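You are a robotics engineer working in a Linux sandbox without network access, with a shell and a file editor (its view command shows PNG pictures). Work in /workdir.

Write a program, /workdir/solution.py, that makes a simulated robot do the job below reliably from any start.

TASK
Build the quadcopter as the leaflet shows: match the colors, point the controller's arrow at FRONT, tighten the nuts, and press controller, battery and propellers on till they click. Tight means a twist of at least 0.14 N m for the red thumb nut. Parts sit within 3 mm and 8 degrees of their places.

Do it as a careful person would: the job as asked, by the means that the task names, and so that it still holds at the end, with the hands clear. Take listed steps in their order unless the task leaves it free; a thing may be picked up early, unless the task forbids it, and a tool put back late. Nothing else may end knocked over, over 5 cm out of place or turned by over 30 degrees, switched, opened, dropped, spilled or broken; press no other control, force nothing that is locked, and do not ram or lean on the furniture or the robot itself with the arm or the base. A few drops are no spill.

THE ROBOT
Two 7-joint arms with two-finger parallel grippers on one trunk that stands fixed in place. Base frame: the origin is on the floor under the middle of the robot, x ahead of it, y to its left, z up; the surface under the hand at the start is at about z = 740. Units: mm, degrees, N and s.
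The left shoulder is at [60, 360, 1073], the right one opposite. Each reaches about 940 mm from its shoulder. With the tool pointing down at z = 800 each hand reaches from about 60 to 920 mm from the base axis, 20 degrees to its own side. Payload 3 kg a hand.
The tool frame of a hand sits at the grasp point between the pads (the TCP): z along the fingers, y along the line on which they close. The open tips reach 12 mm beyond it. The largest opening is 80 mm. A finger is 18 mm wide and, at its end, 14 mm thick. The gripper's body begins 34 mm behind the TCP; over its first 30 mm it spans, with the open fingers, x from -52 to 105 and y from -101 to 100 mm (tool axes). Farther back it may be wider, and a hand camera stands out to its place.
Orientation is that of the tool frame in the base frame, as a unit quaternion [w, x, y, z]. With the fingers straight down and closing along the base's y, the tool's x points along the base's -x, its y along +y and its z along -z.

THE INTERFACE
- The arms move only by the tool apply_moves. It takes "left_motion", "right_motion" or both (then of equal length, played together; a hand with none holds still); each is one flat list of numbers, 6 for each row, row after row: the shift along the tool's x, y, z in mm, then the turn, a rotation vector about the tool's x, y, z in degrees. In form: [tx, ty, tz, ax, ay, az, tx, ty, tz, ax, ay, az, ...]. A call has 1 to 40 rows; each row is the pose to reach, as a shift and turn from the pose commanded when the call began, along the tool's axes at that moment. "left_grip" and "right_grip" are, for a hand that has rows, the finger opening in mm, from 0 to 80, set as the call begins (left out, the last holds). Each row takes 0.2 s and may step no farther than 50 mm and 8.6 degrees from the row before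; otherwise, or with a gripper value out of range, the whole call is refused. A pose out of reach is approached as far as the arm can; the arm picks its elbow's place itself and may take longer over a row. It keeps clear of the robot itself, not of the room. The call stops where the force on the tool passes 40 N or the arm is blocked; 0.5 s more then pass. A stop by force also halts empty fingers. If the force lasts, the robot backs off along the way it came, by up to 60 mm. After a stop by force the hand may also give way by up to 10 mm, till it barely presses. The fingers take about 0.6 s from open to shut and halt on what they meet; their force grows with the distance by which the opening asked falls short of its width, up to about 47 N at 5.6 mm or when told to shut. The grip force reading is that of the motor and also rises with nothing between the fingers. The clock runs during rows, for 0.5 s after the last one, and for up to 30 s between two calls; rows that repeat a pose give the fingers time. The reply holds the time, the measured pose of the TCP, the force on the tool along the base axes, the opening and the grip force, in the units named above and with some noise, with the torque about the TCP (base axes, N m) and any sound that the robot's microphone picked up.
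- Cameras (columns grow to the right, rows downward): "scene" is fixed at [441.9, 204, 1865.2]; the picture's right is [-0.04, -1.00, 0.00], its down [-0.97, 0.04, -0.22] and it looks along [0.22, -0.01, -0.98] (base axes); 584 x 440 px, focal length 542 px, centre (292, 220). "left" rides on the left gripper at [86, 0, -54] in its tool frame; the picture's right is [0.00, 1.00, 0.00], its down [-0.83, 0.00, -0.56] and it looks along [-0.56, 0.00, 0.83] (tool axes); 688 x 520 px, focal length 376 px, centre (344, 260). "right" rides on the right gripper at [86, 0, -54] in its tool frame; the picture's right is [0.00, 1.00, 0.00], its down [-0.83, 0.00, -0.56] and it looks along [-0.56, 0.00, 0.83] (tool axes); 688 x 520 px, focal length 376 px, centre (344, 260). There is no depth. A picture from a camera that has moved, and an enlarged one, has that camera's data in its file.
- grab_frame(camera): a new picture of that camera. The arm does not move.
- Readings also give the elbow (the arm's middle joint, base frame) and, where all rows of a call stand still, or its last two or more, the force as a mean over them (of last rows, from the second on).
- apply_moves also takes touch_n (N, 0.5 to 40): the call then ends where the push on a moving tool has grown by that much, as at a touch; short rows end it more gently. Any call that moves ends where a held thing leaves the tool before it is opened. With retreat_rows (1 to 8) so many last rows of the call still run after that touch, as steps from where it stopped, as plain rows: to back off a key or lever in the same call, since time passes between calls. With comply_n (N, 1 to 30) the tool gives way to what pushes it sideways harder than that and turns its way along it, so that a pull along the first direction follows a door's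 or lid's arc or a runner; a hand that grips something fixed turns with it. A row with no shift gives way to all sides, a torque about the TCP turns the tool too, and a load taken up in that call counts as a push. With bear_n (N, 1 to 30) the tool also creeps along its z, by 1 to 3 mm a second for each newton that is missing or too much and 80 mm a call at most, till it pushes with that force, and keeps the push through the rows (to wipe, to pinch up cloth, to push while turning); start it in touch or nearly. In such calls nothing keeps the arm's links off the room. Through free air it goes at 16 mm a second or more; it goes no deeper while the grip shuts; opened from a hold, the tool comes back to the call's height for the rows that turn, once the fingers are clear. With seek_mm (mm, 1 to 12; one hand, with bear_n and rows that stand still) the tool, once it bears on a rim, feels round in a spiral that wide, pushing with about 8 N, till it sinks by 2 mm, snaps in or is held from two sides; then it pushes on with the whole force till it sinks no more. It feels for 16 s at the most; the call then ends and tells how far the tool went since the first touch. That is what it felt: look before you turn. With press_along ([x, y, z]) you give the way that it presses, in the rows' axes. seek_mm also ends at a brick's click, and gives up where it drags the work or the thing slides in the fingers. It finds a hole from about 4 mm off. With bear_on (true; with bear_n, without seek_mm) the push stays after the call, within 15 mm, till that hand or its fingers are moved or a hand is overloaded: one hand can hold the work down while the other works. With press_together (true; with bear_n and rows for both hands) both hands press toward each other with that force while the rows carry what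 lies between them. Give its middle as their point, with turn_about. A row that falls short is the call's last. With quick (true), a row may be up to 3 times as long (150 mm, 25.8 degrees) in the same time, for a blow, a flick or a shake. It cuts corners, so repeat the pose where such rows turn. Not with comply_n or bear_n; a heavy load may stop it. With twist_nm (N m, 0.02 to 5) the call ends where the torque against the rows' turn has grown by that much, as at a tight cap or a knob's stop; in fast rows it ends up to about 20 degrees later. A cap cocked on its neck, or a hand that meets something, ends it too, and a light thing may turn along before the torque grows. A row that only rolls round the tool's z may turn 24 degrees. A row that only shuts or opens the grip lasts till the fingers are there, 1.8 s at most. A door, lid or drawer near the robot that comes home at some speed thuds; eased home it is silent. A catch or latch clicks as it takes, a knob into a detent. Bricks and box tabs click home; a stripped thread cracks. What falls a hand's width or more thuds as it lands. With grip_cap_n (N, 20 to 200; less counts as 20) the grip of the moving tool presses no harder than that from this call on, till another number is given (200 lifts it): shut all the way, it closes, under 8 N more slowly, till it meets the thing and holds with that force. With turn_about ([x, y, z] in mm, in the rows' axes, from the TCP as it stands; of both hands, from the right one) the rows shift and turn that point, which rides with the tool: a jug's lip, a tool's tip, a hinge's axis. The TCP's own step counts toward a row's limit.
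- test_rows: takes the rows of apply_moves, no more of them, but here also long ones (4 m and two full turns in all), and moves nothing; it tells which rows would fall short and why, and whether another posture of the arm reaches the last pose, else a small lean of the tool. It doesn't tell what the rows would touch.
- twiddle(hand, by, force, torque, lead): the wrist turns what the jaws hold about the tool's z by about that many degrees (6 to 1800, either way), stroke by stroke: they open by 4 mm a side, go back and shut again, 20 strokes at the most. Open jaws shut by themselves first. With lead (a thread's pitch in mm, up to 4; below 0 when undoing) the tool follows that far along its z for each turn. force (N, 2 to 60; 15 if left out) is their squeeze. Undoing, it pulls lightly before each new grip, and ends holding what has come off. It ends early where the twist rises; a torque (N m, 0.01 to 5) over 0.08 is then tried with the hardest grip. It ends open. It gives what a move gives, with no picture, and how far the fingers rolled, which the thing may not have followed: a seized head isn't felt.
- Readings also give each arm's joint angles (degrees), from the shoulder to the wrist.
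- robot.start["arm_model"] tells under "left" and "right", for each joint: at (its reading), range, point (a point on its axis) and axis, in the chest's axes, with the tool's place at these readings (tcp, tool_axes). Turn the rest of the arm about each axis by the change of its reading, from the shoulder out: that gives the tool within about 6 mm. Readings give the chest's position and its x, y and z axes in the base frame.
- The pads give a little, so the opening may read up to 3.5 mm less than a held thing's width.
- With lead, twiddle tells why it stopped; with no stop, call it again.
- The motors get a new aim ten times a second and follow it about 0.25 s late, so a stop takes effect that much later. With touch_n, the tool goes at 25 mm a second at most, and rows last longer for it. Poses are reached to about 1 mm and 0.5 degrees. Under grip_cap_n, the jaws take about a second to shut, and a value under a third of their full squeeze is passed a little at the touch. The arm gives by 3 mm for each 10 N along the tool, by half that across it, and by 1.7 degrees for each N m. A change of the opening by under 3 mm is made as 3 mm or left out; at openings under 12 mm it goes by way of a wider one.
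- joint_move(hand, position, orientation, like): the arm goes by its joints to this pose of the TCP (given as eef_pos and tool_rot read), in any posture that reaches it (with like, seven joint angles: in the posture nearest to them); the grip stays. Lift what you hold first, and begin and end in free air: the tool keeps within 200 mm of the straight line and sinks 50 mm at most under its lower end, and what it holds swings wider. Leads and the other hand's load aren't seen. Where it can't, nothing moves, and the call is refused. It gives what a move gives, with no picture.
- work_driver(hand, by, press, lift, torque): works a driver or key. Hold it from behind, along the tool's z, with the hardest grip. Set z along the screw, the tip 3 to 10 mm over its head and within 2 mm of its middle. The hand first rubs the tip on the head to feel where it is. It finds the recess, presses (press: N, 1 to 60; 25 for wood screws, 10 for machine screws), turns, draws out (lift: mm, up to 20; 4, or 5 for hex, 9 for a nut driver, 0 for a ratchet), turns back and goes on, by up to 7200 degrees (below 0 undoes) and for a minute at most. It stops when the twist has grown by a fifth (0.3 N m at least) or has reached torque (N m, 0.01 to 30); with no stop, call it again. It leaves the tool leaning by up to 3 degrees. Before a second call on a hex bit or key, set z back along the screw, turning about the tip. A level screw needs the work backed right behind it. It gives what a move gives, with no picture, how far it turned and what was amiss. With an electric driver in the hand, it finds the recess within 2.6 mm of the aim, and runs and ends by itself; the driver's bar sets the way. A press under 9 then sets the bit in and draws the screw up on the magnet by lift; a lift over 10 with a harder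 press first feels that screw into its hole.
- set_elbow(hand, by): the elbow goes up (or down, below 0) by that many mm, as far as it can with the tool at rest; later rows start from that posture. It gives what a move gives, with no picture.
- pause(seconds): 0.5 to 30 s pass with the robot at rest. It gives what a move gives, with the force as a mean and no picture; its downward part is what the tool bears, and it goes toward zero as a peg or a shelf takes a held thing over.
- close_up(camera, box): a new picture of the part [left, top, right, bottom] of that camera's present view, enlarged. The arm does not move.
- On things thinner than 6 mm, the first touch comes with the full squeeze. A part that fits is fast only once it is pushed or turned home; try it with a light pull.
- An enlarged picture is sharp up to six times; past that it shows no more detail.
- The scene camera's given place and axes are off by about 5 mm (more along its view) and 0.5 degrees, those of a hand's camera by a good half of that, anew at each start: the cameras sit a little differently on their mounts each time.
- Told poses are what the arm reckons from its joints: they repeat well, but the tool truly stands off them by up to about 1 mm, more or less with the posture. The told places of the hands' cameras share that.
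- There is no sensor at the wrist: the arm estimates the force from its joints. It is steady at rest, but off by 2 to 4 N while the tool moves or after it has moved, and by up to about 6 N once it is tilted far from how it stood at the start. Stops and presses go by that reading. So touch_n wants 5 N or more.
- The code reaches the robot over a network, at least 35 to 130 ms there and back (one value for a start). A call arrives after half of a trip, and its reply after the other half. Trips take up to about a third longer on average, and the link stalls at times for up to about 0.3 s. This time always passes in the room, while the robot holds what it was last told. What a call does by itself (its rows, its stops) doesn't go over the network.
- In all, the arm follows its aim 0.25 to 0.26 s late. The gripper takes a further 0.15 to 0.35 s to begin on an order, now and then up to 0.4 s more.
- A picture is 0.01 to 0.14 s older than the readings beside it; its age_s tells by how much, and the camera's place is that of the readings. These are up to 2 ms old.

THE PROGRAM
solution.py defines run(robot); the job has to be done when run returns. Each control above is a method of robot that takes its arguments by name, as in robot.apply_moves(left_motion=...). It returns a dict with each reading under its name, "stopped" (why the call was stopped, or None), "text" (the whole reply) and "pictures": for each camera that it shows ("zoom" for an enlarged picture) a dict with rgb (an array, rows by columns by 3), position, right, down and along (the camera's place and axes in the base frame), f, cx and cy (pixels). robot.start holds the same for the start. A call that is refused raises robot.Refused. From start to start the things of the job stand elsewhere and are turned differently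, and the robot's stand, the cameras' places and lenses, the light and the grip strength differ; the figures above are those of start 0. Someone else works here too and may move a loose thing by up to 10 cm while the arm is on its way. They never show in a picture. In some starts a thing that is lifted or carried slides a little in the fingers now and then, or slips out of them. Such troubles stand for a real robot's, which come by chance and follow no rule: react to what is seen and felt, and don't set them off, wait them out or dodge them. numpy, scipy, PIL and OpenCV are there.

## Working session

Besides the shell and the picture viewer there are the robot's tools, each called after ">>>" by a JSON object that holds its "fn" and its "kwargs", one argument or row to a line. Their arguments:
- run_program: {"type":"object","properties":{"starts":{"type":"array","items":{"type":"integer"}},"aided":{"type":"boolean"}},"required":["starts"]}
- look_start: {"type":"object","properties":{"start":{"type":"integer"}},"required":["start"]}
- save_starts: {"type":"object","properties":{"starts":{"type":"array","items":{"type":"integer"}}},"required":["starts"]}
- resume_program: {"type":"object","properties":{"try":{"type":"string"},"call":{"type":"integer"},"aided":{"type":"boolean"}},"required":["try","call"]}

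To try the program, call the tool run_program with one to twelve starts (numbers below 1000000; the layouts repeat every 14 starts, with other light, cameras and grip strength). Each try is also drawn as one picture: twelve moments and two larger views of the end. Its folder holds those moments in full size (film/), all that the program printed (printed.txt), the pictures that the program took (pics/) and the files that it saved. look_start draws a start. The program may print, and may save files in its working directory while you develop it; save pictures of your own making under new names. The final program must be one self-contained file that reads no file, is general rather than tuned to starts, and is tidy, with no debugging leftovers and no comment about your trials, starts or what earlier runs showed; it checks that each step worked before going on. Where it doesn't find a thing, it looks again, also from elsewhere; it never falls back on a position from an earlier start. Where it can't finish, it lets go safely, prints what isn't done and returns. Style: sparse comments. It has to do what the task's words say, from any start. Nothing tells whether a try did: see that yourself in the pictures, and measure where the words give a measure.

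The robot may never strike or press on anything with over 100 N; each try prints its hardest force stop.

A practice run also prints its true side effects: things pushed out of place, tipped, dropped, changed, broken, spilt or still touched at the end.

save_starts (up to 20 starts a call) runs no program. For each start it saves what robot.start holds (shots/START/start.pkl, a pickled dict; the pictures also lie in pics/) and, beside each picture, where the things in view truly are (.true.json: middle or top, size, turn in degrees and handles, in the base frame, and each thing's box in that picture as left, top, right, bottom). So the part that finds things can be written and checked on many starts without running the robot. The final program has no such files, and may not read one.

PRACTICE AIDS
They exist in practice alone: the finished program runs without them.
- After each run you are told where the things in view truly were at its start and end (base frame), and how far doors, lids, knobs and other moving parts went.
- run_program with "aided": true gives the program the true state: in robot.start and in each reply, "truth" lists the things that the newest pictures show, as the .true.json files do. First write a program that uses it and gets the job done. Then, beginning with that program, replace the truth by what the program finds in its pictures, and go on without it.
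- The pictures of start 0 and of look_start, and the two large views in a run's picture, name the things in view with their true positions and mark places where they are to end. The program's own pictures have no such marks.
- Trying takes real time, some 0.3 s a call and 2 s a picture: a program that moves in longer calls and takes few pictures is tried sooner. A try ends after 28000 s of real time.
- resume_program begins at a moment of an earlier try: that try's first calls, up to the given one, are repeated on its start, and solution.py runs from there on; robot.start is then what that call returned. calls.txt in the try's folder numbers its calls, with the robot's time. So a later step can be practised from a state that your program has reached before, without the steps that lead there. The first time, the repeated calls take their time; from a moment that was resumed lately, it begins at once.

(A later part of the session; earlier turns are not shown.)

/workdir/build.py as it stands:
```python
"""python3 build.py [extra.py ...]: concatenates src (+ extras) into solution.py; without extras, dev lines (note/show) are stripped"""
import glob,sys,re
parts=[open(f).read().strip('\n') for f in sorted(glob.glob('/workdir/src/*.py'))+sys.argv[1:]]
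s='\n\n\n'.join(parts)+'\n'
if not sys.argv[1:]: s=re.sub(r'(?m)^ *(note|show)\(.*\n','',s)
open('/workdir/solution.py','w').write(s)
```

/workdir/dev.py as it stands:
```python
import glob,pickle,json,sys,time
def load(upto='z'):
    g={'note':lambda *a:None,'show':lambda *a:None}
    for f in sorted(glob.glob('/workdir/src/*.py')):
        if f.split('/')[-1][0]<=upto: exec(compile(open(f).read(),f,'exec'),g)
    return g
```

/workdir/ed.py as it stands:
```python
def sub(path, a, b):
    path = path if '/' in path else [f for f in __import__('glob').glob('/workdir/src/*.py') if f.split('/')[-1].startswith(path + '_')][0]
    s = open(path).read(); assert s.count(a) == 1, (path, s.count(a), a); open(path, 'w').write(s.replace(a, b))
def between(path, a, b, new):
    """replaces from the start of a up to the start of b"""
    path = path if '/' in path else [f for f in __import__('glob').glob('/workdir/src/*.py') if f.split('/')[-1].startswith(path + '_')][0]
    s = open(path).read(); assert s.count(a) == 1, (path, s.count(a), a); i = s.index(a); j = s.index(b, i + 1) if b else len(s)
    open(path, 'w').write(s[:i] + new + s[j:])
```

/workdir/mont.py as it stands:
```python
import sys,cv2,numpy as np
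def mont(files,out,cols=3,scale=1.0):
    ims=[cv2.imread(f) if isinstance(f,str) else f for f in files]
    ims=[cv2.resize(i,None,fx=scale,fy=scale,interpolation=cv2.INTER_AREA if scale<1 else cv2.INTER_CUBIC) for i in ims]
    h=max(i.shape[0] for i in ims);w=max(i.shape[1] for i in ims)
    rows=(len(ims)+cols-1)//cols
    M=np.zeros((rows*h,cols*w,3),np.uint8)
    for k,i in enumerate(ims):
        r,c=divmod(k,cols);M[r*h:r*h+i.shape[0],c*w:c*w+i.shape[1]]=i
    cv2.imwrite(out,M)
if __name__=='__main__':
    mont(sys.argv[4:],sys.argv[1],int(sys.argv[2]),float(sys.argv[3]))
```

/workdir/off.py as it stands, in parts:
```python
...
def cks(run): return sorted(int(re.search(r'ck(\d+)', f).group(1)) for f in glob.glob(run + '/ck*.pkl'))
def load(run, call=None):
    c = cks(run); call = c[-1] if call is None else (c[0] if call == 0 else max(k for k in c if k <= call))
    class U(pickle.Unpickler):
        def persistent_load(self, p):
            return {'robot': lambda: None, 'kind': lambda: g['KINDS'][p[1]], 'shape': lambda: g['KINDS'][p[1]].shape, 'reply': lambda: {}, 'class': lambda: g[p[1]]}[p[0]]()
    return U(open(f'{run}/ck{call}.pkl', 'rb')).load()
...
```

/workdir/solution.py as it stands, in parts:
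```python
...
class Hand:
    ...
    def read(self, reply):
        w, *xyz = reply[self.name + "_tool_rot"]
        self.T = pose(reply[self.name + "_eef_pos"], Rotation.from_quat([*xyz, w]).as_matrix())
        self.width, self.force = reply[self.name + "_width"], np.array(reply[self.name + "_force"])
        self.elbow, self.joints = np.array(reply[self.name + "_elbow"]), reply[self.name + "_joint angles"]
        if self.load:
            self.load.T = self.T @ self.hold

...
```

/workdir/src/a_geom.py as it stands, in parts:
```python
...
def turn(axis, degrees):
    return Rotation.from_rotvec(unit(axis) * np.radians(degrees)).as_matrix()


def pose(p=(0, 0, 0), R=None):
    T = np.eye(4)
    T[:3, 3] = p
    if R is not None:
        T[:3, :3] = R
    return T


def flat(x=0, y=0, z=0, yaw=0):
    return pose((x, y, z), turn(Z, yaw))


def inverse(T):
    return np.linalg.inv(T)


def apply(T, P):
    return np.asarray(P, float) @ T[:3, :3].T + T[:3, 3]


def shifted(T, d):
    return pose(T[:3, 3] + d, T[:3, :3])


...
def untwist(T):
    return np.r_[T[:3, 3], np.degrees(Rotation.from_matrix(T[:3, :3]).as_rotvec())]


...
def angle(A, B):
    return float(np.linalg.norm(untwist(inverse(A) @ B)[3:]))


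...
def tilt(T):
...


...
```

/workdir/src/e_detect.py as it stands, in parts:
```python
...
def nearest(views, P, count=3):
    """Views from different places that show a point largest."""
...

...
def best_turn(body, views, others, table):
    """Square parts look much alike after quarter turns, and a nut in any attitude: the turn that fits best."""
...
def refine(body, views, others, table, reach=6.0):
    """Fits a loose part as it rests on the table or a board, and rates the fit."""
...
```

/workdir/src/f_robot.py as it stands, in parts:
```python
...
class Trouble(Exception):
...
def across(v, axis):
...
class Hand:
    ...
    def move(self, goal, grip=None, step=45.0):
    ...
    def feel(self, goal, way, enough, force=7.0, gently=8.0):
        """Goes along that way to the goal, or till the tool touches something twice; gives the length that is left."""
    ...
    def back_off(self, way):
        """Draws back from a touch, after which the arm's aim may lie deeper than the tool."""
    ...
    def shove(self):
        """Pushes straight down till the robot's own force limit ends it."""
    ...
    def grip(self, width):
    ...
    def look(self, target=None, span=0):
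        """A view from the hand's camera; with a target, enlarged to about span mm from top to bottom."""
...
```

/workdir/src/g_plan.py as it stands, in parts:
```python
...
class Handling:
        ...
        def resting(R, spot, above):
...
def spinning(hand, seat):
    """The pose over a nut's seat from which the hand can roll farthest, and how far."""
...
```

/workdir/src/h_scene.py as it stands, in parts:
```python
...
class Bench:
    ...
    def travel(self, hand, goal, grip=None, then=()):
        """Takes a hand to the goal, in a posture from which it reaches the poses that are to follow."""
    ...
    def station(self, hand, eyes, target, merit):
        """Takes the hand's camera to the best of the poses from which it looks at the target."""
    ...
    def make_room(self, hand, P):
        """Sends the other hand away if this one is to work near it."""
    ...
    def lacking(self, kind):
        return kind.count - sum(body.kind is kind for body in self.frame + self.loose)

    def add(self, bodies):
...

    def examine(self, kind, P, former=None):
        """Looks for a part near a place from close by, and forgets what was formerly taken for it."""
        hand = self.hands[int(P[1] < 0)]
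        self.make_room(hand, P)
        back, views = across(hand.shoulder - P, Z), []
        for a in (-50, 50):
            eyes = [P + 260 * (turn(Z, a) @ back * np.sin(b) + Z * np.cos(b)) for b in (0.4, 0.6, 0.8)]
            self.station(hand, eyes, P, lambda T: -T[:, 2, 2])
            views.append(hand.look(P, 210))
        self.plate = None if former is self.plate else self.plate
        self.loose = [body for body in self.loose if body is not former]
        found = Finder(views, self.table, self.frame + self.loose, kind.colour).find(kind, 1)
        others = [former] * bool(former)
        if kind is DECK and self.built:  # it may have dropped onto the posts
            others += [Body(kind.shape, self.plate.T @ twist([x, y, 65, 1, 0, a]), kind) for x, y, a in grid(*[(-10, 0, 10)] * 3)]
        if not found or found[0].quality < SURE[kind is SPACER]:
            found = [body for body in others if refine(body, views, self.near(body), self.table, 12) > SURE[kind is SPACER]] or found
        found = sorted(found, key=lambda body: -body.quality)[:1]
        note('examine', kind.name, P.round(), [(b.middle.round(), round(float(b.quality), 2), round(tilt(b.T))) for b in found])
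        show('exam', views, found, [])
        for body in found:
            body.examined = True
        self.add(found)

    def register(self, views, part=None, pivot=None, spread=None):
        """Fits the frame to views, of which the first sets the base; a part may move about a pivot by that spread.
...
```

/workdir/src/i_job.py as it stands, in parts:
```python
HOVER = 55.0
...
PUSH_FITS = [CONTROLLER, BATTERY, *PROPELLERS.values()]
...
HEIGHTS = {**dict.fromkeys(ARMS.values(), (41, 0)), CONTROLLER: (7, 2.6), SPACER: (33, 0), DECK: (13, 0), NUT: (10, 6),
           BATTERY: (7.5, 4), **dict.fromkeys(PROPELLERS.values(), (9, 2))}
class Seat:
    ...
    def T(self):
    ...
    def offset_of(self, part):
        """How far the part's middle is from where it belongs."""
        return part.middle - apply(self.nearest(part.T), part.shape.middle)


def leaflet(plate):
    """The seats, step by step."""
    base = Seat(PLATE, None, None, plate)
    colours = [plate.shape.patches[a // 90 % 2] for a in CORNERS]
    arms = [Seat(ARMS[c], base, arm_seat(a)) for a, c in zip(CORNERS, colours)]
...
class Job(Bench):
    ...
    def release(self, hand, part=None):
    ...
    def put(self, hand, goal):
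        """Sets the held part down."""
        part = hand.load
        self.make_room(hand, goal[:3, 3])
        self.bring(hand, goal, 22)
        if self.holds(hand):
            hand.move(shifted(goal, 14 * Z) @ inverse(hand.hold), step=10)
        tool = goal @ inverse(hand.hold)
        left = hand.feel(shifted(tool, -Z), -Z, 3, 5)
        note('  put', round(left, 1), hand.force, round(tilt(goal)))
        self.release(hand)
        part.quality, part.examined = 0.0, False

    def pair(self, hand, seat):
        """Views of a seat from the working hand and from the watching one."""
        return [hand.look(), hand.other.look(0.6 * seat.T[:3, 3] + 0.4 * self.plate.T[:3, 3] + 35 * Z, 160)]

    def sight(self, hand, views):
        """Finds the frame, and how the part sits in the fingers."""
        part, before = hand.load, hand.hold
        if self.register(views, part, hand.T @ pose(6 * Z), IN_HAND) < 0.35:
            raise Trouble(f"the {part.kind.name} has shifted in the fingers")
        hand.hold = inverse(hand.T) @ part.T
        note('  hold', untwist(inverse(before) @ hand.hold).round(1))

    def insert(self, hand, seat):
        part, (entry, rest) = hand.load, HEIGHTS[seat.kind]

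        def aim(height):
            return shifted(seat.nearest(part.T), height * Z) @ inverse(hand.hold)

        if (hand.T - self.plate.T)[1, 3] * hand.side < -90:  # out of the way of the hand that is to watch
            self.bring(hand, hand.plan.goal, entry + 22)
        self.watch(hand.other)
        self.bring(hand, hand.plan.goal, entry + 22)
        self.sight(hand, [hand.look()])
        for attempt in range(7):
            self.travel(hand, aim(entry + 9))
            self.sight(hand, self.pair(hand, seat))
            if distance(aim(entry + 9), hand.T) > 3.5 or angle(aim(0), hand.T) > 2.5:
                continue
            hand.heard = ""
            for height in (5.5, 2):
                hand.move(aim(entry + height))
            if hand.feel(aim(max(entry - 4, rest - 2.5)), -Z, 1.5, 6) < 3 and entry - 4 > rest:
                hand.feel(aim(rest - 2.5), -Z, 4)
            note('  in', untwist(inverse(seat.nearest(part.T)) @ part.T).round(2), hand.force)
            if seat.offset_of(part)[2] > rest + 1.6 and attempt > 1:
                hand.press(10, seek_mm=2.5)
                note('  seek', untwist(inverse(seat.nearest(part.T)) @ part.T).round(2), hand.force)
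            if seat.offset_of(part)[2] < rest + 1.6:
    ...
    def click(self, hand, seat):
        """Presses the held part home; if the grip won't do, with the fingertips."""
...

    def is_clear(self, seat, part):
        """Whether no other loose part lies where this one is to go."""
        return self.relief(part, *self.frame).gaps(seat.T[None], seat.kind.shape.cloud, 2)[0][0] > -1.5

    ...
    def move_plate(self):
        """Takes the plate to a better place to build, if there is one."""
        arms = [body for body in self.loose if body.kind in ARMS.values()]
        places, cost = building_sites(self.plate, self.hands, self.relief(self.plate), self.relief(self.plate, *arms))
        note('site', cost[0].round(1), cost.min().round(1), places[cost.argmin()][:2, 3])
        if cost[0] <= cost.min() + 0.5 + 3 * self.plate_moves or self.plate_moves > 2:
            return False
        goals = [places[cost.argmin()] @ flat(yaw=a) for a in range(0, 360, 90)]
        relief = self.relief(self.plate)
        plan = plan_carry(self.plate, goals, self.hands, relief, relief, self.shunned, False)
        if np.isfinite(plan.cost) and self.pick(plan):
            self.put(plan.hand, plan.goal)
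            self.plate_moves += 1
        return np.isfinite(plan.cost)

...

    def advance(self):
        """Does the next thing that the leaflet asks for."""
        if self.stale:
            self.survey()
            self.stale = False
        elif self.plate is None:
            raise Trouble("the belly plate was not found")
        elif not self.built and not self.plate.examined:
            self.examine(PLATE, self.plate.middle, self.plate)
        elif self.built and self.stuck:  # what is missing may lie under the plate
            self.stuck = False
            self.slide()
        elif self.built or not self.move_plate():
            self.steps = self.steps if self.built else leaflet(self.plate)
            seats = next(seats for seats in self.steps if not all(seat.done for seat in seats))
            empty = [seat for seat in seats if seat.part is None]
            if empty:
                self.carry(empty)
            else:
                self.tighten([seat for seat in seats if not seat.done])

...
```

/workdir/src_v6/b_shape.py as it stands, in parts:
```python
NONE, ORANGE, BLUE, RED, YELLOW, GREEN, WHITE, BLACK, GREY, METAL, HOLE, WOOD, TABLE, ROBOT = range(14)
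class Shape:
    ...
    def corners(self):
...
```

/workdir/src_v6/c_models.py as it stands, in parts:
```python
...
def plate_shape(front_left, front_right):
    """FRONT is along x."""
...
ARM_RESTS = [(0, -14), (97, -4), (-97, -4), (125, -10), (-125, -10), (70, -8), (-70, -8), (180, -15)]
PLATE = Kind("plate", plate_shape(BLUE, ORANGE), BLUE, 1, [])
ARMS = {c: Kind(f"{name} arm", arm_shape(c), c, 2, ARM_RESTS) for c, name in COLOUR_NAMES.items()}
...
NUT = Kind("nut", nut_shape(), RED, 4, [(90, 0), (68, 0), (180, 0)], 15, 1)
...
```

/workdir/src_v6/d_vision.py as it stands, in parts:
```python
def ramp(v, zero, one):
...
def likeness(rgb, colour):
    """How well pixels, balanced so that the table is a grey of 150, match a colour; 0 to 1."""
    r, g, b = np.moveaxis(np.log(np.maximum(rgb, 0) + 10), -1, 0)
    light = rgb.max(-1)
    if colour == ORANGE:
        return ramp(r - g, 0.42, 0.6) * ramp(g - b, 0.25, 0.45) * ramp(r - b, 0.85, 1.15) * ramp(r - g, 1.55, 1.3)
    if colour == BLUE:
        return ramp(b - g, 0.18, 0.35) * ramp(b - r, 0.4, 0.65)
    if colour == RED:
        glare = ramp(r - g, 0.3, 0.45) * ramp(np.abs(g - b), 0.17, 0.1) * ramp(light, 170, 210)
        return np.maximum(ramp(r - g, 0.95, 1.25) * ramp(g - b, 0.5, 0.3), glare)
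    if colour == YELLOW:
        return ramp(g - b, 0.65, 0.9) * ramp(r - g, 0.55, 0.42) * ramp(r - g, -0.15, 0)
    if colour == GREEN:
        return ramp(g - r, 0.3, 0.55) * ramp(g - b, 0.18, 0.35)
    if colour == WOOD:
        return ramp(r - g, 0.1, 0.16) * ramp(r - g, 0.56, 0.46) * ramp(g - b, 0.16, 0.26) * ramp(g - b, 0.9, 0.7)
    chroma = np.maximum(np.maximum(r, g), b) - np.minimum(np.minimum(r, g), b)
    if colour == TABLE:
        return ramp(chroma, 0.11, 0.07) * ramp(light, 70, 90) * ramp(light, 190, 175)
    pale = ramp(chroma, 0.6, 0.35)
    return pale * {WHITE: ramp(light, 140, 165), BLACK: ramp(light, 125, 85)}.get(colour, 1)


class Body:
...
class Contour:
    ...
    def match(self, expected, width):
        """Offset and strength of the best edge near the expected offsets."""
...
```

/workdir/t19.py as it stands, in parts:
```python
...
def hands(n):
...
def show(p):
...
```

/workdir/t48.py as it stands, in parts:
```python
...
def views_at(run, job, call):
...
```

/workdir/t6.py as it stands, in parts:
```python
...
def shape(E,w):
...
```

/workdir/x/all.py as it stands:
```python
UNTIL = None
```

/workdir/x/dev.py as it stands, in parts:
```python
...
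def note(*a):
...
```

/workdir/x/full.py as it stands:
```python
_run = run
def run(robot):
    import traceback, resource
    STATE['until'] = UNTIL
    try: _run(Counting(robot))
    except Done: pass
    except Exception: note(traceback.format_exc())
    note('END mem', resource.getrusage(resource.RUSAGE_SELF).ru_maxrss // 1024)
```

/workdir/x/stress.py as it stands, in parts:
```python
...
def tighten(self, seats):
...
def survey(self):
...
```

```bash
cd /workdir; cp -r src src_v7; cat > e1.py <<'E'
from ed import *
sub('d', '''        return ramp(g - b, 0.65, 0.9) * ramp(r - g, 0.55, 0.42) * ramp(r - g, -0.15, 0)
''', '''        glare = ramp(g - b, 0.35, 0.43) * ramp(light, 250, 270)
        return np.maximum(ramp(g - b, 0.65, 0.9), glare) * ramp(r - g, 0.55, 0.42) * ramp(r - g, -0.15, 0)
''')
sub('c', 'plate_shape(BLUE, ORANGE), BLUE, 1, [])', 'plate_shape(BLUE, ORANGE), BLUE, 1, [(12, 0), (0, 12)])')
sub('h', '''        return kind.count - sum(body.kind is kind for body in self.frame + self.loose)
''', '''        return max(kind.count - sum(body.kind is kind for body in self.frame + self.loose), 0)
''')
between('h', '    def examine(self', '        self.plate = None if former', '''    def close_views(self, P):
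        hand = self.hands[int(P[1] < 0)]
        self.make_room(hand, P)
        back, views = across(hand.shoulder - P, Z), []
        for a in (-50, 50):
            eyes = [P + 260 * (turn(Z, a) @ back * np.sin(b) + Z * np.cos(b)) for b in (0.4, 0.6, 0.8)]
            self.station(hand, eyes, P, lambda T: -T[:, 2, 2])
            views.append(hand.look(P, 210))
        return views

    def examine(self, kind, P, former=None):
        """Looks for a part near a place from close by, and forgets what was formerly taken for it."""
        views = self.close_views(P)
''')
sub('i', '''        return part.middle - apply(self.nearest(part.T), part.shape.middle)
''', '''        return part.middle - apply(self.nearest(part.T), part.shape.middle)

    def holds(self, part, rise):
        """Whether the part is seen to sit in the seat, about that much too high."""
        near = np.linalg.norm(self.offset_of(part) - rise * Z) < 2.5 and angle(self.nearest(part.T), part.T) < 6
        return near and part.quality > 0.35
''')
between('i', '        self.release(hand)\n        for _ in range(2):', '    def is_clear', '''        self.release(hand)
        self.push_home(hand, seat)

    def push_home(self, hand, seat):
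        for _ in range(2):
            if not hand.clicked:
                self.register([hand.look()])
                top = pose(seat.T[:3, 3] + (seat.kind.shape.corners[:, 2].max() + 12) * Z, hand.T[:3, :3])
                hand.move(shifted(top, 20 * Z), grip=0, step=8)
                hand.feel(top, -Z, 5)
                hand.shove()
                note('  shove', (hand.T - top)[:3, 3].round(1), hand.force, hand.heard)
                hand.back_off(HOVER * Z)
                hand.grip(60)

    def mount(self, hand, seat):
        part = hand.load
        self.insert(hand, seat)
        if part.kind in PUSH_FITS:
            self.click(hand, seat)
        else:
            self.release(hand)
        part.T = seat.resting(part)
        part.quality = self.register(self.pair(hand, seat), part, pose(part.middle), [1, 1, 1.5, 1, 1, 1.5])
        note('  check', round(part.quality, 2), seat.offset_of(part).round(1), round(angle(seat.nearest(part.T), part.T), 1))
        if not (hand.clicked if part.kind in PUSH_FITS else seat.holds(part, HEIGHTS[NUT][1] * (part.kind is NUT))):
            raise Trouble(f"the {part.kind.name} is not seated")
        self.count_in(seat, part)

    def count_in(self, seat, part):
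        self.loose.remove(part)
        self.built.append(part)
        part.T = seat.resting(part)
        seat.part, seat.done = part, part.kind is not NUT

    def check_seats(self):
        """A part that slipped out may have dropped into its seat; if it sits well there, it stays."""
        seats = [seat for seat in self.due() if seat.part is None]
        if seats:
            views = self.close_views(self.plate.middle + 20 * Z)
            self.register(views)
        for seat in seats:
            rise = HEIGHTS[seat.kind][1]
            guess = Body(seat.kind.shape, shifted(seat.T, rise * Z), seat.kind)
            known = [body for body in self.loose if body.kind is seat.kind and np.linalg.norm(body.middle - guess.middle) < 15]
            others = [body for body in self.near(guess) if body not in known]
            part = max(known + [guess], key=lambda body: refine(body, views, others, self.table, 4))
            part = best_turn(part, views, others, self.table)
            note('seat', seat.kind.name, len(known), round(part.quality, 2), untwist(inverse(seat.nearest(part.T)) @ part.T).round(1))
            show('seat', views, [part], others)
            if seat.holds(part, rise):
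                self.loose = [body for body in self.loose if body not in known] + [part]
                if seat.kind not in PUSH_FITS or self.clicks_in(seat):
                    self.count_in(seat, part)

    def clicks_in(self, seat):
        hand = self.hands[int(seat.T[1, 3] < 0)]
        start, stroke = spinning(hand, seat.T)
        top = start @ flat(yaw=stroke / 2)
        self.make_room(hand, top[:3, 3])
        self.travel(hand, shifted(top, HOVER * Z), 60, [top])
        hand.heard = ""
        self.push_home(hand, seat)
        return hand.clicked

''')
sub('i', '''    def holds(self, part, rise):''', '''    def resting(self, part):
        """The pose in which the part is left in the seat; a nut stays on the start of the thread."""
        return shifted(self.nearest(part.T), HEIGHTS[NUT][1] * (self.kind is NUT) * Z)

    def holds(self, part, rise):''')
sub('i', '''        """Takes the plate to a better place to build, if there is one."""
''', '''        """Takes the plate to a better place to build, if there is one and nothing lies on it."""
        if any((np.abs(apply(inverse(self.plate.T), body.cloud) - 45 * Z) < (44, 44, 22)).all(1).any() for body in self.loose):
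            return False
''')
sub('i', '''        note('site', cost[0]''', '''        cost[0] += 99 * (tilt(self.plate.T) > 3)
        note('site', cost[0]''')
sub('i', '''    def advance(self):
        """Does the next thing that the leaflet asks for."""
        if self.stale:
            self.survey()
''', '''    def due(self):
        """The seats of the step in hand."""
        return next(seats for seats in self.steps if not all(seat.done for seat in seats))

    def advance(self):
        """Does the next thing that the leaflet asks for."""
        if self.stale:
            self.survey()
            if self.built:
                self.check_seats()
''')
sub('i', '''            seats = next(seats for seats in self.steps if not all(seat.done for seat in seats))
            empty = [seat for seat in seats if seat.part is None]
''', '''            empty = [seat for seat in self.due() if seat.part is None]
''')
sub('i', 'self.tighten([seat for seat in seats if not seat.done])', 'self.tighten([seat for seat in self.due() if not seat.done])')
E
python3 e1.py; cat > t52.py <<'E'
import off, re, sys, glob, time, numpy as np, t48
g = off.g; G = type('G', (), g)
for run in sys.argv[1:]:
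    seen = set()
    for l in open(run + '/dev.txt'):
        m = re.match(r'\[(\d+) .*\] examine (.*?) \[ *(\S+) +(\S+) +(\S+?) *\]', l)
        if not m or m[2] == 'plate': continue
        call = int(m[1]); job = off.load(run, min(c for c in off.cks(run) if c >= call) if max(off.cks(run)) >= call else call)
        if not job.built or np.linalg.norm(np.array([float(m[3]), float(m[4])]) - job.plate.T[:2, 3]) > 45: continue
        views = t48.views_at(run, job, call); t = time.time(); out = []
        job.close_views = lambda P: views; job.clicks_in = lambda s: True
        g['note'] = lambda *a: out.append(a[2:]) if a[0] == 'seat' else 0
        n = len(job.built); k = job.due()[0].kind.name
        try: job.check_seats()
        except G.Trouble as e: out.append(e)
        print(run[-3:], call, k, 'TAKEN' * (len(job.built) > n), ' '.join(f"{o[0]}:{o[1]:.2f}" + (str(o[2].round().astype(int).tolist()) if o[1] > 0.28 else '') if isinstance(o, tuple) else str(o) for o in out), flush=True)
E
(python3 t52.py runs/030_start11[2-7] > v/t52a.txt 2>&1 &  python3 t52.py runs/030_start119 runs/030_start12* > v/t52b.txt 2>&1; wait); cat v/t52a.txt v/t52b.txt
```

```text
113 506 nut  0:0.00 0:0.00 0:0.00 0:0.00
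115 1017 battery TAKEN 0:0.61[0, 0, 5, 0, 0, 0]
115 1064 battery TAKEN 0:0.50[0, 0, 5, 0, 0, 0]
115 1121 battery TAKEN 0:0.50[0, 0, 5, 0, 0, 1]
115 1166 battery TAKEN 0:0.56[0, 0, 5, 0, 0, 0]
115 1213 battery TAKEN 0:0.50[0, 0, 5, 0, 0, 1]
115 1271 battery TAKEN 0:0.51[0, 0, 5, 0, 0, 0]
117 516 spacer TAKEN 0:0.52[0, -1, 0, 0, 0, 0] 0:0.21
117 771 spacer TAKEN 0:0.76[0, -1, -1, 0, 0, 0] 0:0.09
117 1133 spacer TAKEN 0:0.55[0, -1, 0, 0, 0, 0] 0:0.27
120 900 battery TAKEN 0:0.61[0, 0, 5, 0, 0, 0]
120 939 battery TAKEN 0:0.62[0, 0, 5, 0, 0, 1]
120 977 battery TAKEN 0:0.64[0, 0, 5, 0, 0, -1]
120 1026 battery TAKEN 0:0.47[0, 0, 5, 0, 0, -1]
120 1061 battery TAKEN 0:0.57[0, 0, 5, 0, 0, 0]
120 1103 battery TAKEN 0:0.53[0, 0, 5, 0, 0, 0]
120 1144 battery TAKEN 0:0.42[1, 0, 5, 0, 0, -1]
120 1179 battery TAKEN 0:0.51[0, 0, 5, 0, 0, -1]
```

```bash
cd /workdir; cat > e1.py <<'E'
from ed import *
sub('i', '''            if seat.holds(part, rise):
''', '''            if seat.holds(part, rise) and (known or self.lacking(seat.kind) or part.quality > 0.5):
''')
E
python3 e1.py; (OMP_NUM_THREADS=1 python3 t13.py 0 0 1 2 3 4 5 6 > v/t13a.txt 2>&1 & OMP_NUM_THREADS=1 python3 t13.py 0 7 8 9 10 11 12 13 > v/t13b.txt 2>&1; wait); cut -c1-330 v/t13a.txt v/t13b.txt; cat x/stress.py; nproc; free -m
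```

```text
0 28 plate 0.90/1/0 | blue arm 0.77/1/0 0.79/1/0 | orange a 0.80/1/0 0.74/1/0 | controll 0.95/?0 | battery 0.93/?0 | nut 0.70/2/0 0.81/2/0 0.72/2/0 0.65/?0 | blue pro 0.91/?0 0.95/1/0 | orange p 0.96/1/0 0.92/1/0 | deck 0.92/1/0 | spacer 0.95/1/0 0.89/1/0 0.83/1/0 1.00/1/0
1 24 plate 0.91/1/0 | blue arm 0.83/1/0 0.78/1/0 | orange a 0.66/1/0 0.71/1/-1 | controll 0.90/?0 | battery 0.95/?0 | nut 0.65/1/0 0.70/1/0 0.69/?0 0.65/1/0 | blue pro 0.88/2/0 0.92/?0 | orange p 0.84/1/0 0.84/1/0 | deck 0.83/1/0 | spacer 0.95/1/0 0.95/1/0 0.91/1/0 1.00/1/0
2 27 plate 0.86/1/0 | blue arm 0.77/1/0 0.77/1/0 | orange a 0.72/1/0 0.77/1/1 | controll 0.89/?0 | battery 0.99/?0 | nut 0.73/1/0 0.73/1/0 0.75/?0 0.74/1/0 | blue pro 0.92/?0 0.93/1/0 | orange p 0.94/1/0 0.90/2/0 | deck 0.91/1/0 | spacer 0.99/0/0 0.96/0/0 0.96/1/0 0.97/1/0
3 30 plate 0.87/1/0 | blue arm 0.80/1/0 0.75/1/0 | orange a 0.70/1/0 0.56/1/0 | controll 0.89/?0 | battery 0.97/?0 | nut 0.78/1/0 0.80/1/0 0.82/1/0 0.85/?0 | blue pro 0.89/?0 0.89/1/0 | orange p 0.74/1/0 0.77/2/0 | deck 0.92/0/0 | spacer 0.92/1/0 0.97/1/0 0.96/1/0 0.93/1/0
4 25 plate 0.87/2/0 | blue arm 0.80/3/1 0.80/3/-0 | orange a 0.67/2/0 0.67/2/0 | controll 0.90/?0 | battery 0.99/?0 | nut 0.82/1/0 0.84/1/0 0.82/1/0 0.85/?0 | blue pro 0.86/?0 0.85/2/0 | orange p 0.78/2/0 0.80/2/0 | deck 0.89/1/0 | spacer 0.95/2/0 0.94/2/0 0.95/2/0 0.91/2/0
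5 33 plate 0.86/1/0 | blue arm 0.79/1/0 0.73/1/0 | orange a 0.66/2/0 0.52/1/0 | controll 0.83/?0 | battery 0.94/?0 | nut 0.69/1/0 0.66/1/0 0.74/?0 0.71/1/0 | blue pro 0.88/2/0 0.89/?0 | orange p 0.71/1/0 0.75/1/0 | deck 0.90/1/0 | spacer 0.97/2/0 0.95/2/0 0.93/2/0 0.91/1/0
6 26 plate 0.81/1/0 | blue arm 0.78/1/-2 0.67/1/0 | orange a 0.72/1/-1 0.56/2/0 | controll 0.79/?0 | battery 0.97/?0 | nut 0.72/1/0 0.76/1/0 0.77/?0 0.73/1/0 | blue pro 0.90/2/0 0.86/?0 | orange p 0.78/2/0 0.78/2/0 | deck 0.86/1/0 | spacer 0.89/1/0 0.90/1/0 0.87/1/0 0.96/1/0
7 45 plate 0.87/1/0 | blue arm 0.76/0/0 0.72/1/0 | orange a 0.70/0/0 0.73/1/1 | controll 0.84/?0 | battery 0.93/?0 | nut 0.76/1/0 0.82/1/0 0.76/?0 0.77/1/0 | blue pro 0.77/?0 0.77/2/0 | orange p 0.63/1/0 0.76/1/-1 | deck 0.91/1/0 | spacer 0.90/1/0 0.93/1/0 0.98/1/0 0.69/1/0
8 28 plate 0.81/0/0 | blue arm 0.77/1/0 0.69/1/1 | orange a 0.67/1/0 0.60/1/0 | controll 0.84/?0 | battery 1.02/?0 | nut 0.71/2/0 0.74/?0 0.79/2/0 0.76/1/0 | blue pro 0.92/1/0 0.87/?0 | orange p 0.85/2/0 0.86/1/0 | deck 0.84/1/0 | spacer 0.94/0/0 0.98/0/0 0.99/0/0 0.96/1/0
9 28 plate 0.87/3/0 | blue arm 0.80/3/0 0.74/2/1 | orange a 0.69/4/0 0.76/3/-0 | controll 0.89/?0 | battery 0.98/?0 | nut 0.83/1/0 0.70/1/0 0.81/?0 0.83/1/0 | blue pro 0.66/?89 0.92/1/0 | orange p 0.79/1/0 0.84/1/0 | deck 0.97/0/0 | spacer 0.99/3/0 0.96/3/0 0.89/3/0 0.86/6/-0
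10 33 plate 0.88/1/0 | blue arm 0.77/2/0 0.73/1/1 | orange a 0.73/1/-0 0.67/1/1 | controll 0.92/?0 | battery 0.87/?0 | nut 0.76/0/0 0.73/?0 0.78/1/0 0.74/1/0 | blue pro 0.91/1/0 0.90/?0 | orange p 0.73/1/0 0.72/1/0 | deck 0.90/0/0 | spacer 1.01/0/0 0.94/1/0 0.90/0/0 1.00/1/0
11 36 plate 0.85/0/0 | blue arm 0.76/1/0 0.70/1/0 | orange a 0.76/1/6 0.57/0/-0 | controll 0.89/?0 | battery 0.95/?0 | nut 0.84/1/0 0.84/1/0 0.81/1/0 0.82/?0 | blue pro 0.89/1/0 0.64/?89 | orange p 0.78/1/0 0.85/1/0 | deck 0.91/1/0 | spacer 0.94/1/0 0.90/0/0 0.90/1/0 0.84/1/0
12 24 plate 0.91/0/0 | blue arm 0.81/0/0 0.77/0/0 | orange a 0.85/1/-1 0.79/1/-0 | controll 0.83/?0 | battery 0.89/?0 | nut 0.83/1/0 0.81/1/0 0.81/1/0 0.82/?0 | blue pro 0.94/?0 0.92/1/0 | orange p 0.81/1/0 0.85/1/0 | deck 0.90/1/0 | spacer 0.88/1/0 0.92/1/0 0.88/0/0 0.86/0/0
13 28 plate 0.83/1/0 | blue arm 0.83/1/0 0.76/1/0 | orange a 0.62/1/0 0.79/1/-1 | controll 0.86/?0 | battery 0.96/?0 | nut 0.85/0/0 0.82/1/0 0.84/1/0 0.90/?0 | blue pro 0.94/?0 0.94/1/0 | orange p 0.89/1/0 0.88/1/0 | deck 0.95/1/0 | spacer 1.00/1/0 0.98/1/0 0.96/1/0 0.98/1/0
import random
_rng = random.Random()
_follow = Hand.follow
def follow(self, poses, grip=None):
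    poses = list(poses)
    if self.load and STATE.get('armed') is self.load:
        k, STATE['rows'] = STATE['rows'], STATE['rows'] - len(poses)
        if STATE['rows'] < 0:
            STATE['armed'] = None
            if k: _follow(self, poses[:k], grip)
            lost, self.load = self.load, None
            note('DROP', lost.kind.name, self.T[:3, 3])
            self.play(poses[k:k + 3], self.width + 8)
            self.grip(0)
            raise Trouble(f"the {lost.kind.name} slipped out of the fingers (dev)")
    _follow(self, poses, grip)
Hand.follow = follow
_pick = Job.pick
def pick(self, plan, seats=()):
    ok = _pick(self, plan, seats)
    p = 0.25 if plan.part.kind in (PLATE, *ARMS.values()) else 0.3
    STATE['armed'] = plan.part if ok and plan.final and _rng.random() < p else None
    STATE['rows'] = _rng.randrange(1, 40)
    return ok
Job.pick = pick
def tighten(self, seats):
    for seat in seats: seat.done = True
Job.tighten = tighten
_survey = Bench.survey
def survey(self):
    _survey(self)
    note('  loose', [(b.kind.name[:8], b.middle.round().astype(int).tolist(), round(tilt(b.T))) for b in self.loose if tilt(b.T) > 20 or b.middle[2] > 775])
Bench.survey = survey
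2
               total        used        free      shared  buff/cache   available
Mem:            3984         386        2908          13         944        3598
Swap:              0           0           0
```

```bash
cd /workdir
python3 build.py x/dev.py x/full.py x/all.py; python3 -c "import ast;ast.parse(open('solution.py').read())"; python3 -m pyflakes solution.py 2>&1 | head
```

```text
python3.13: No module named pyflakes
```

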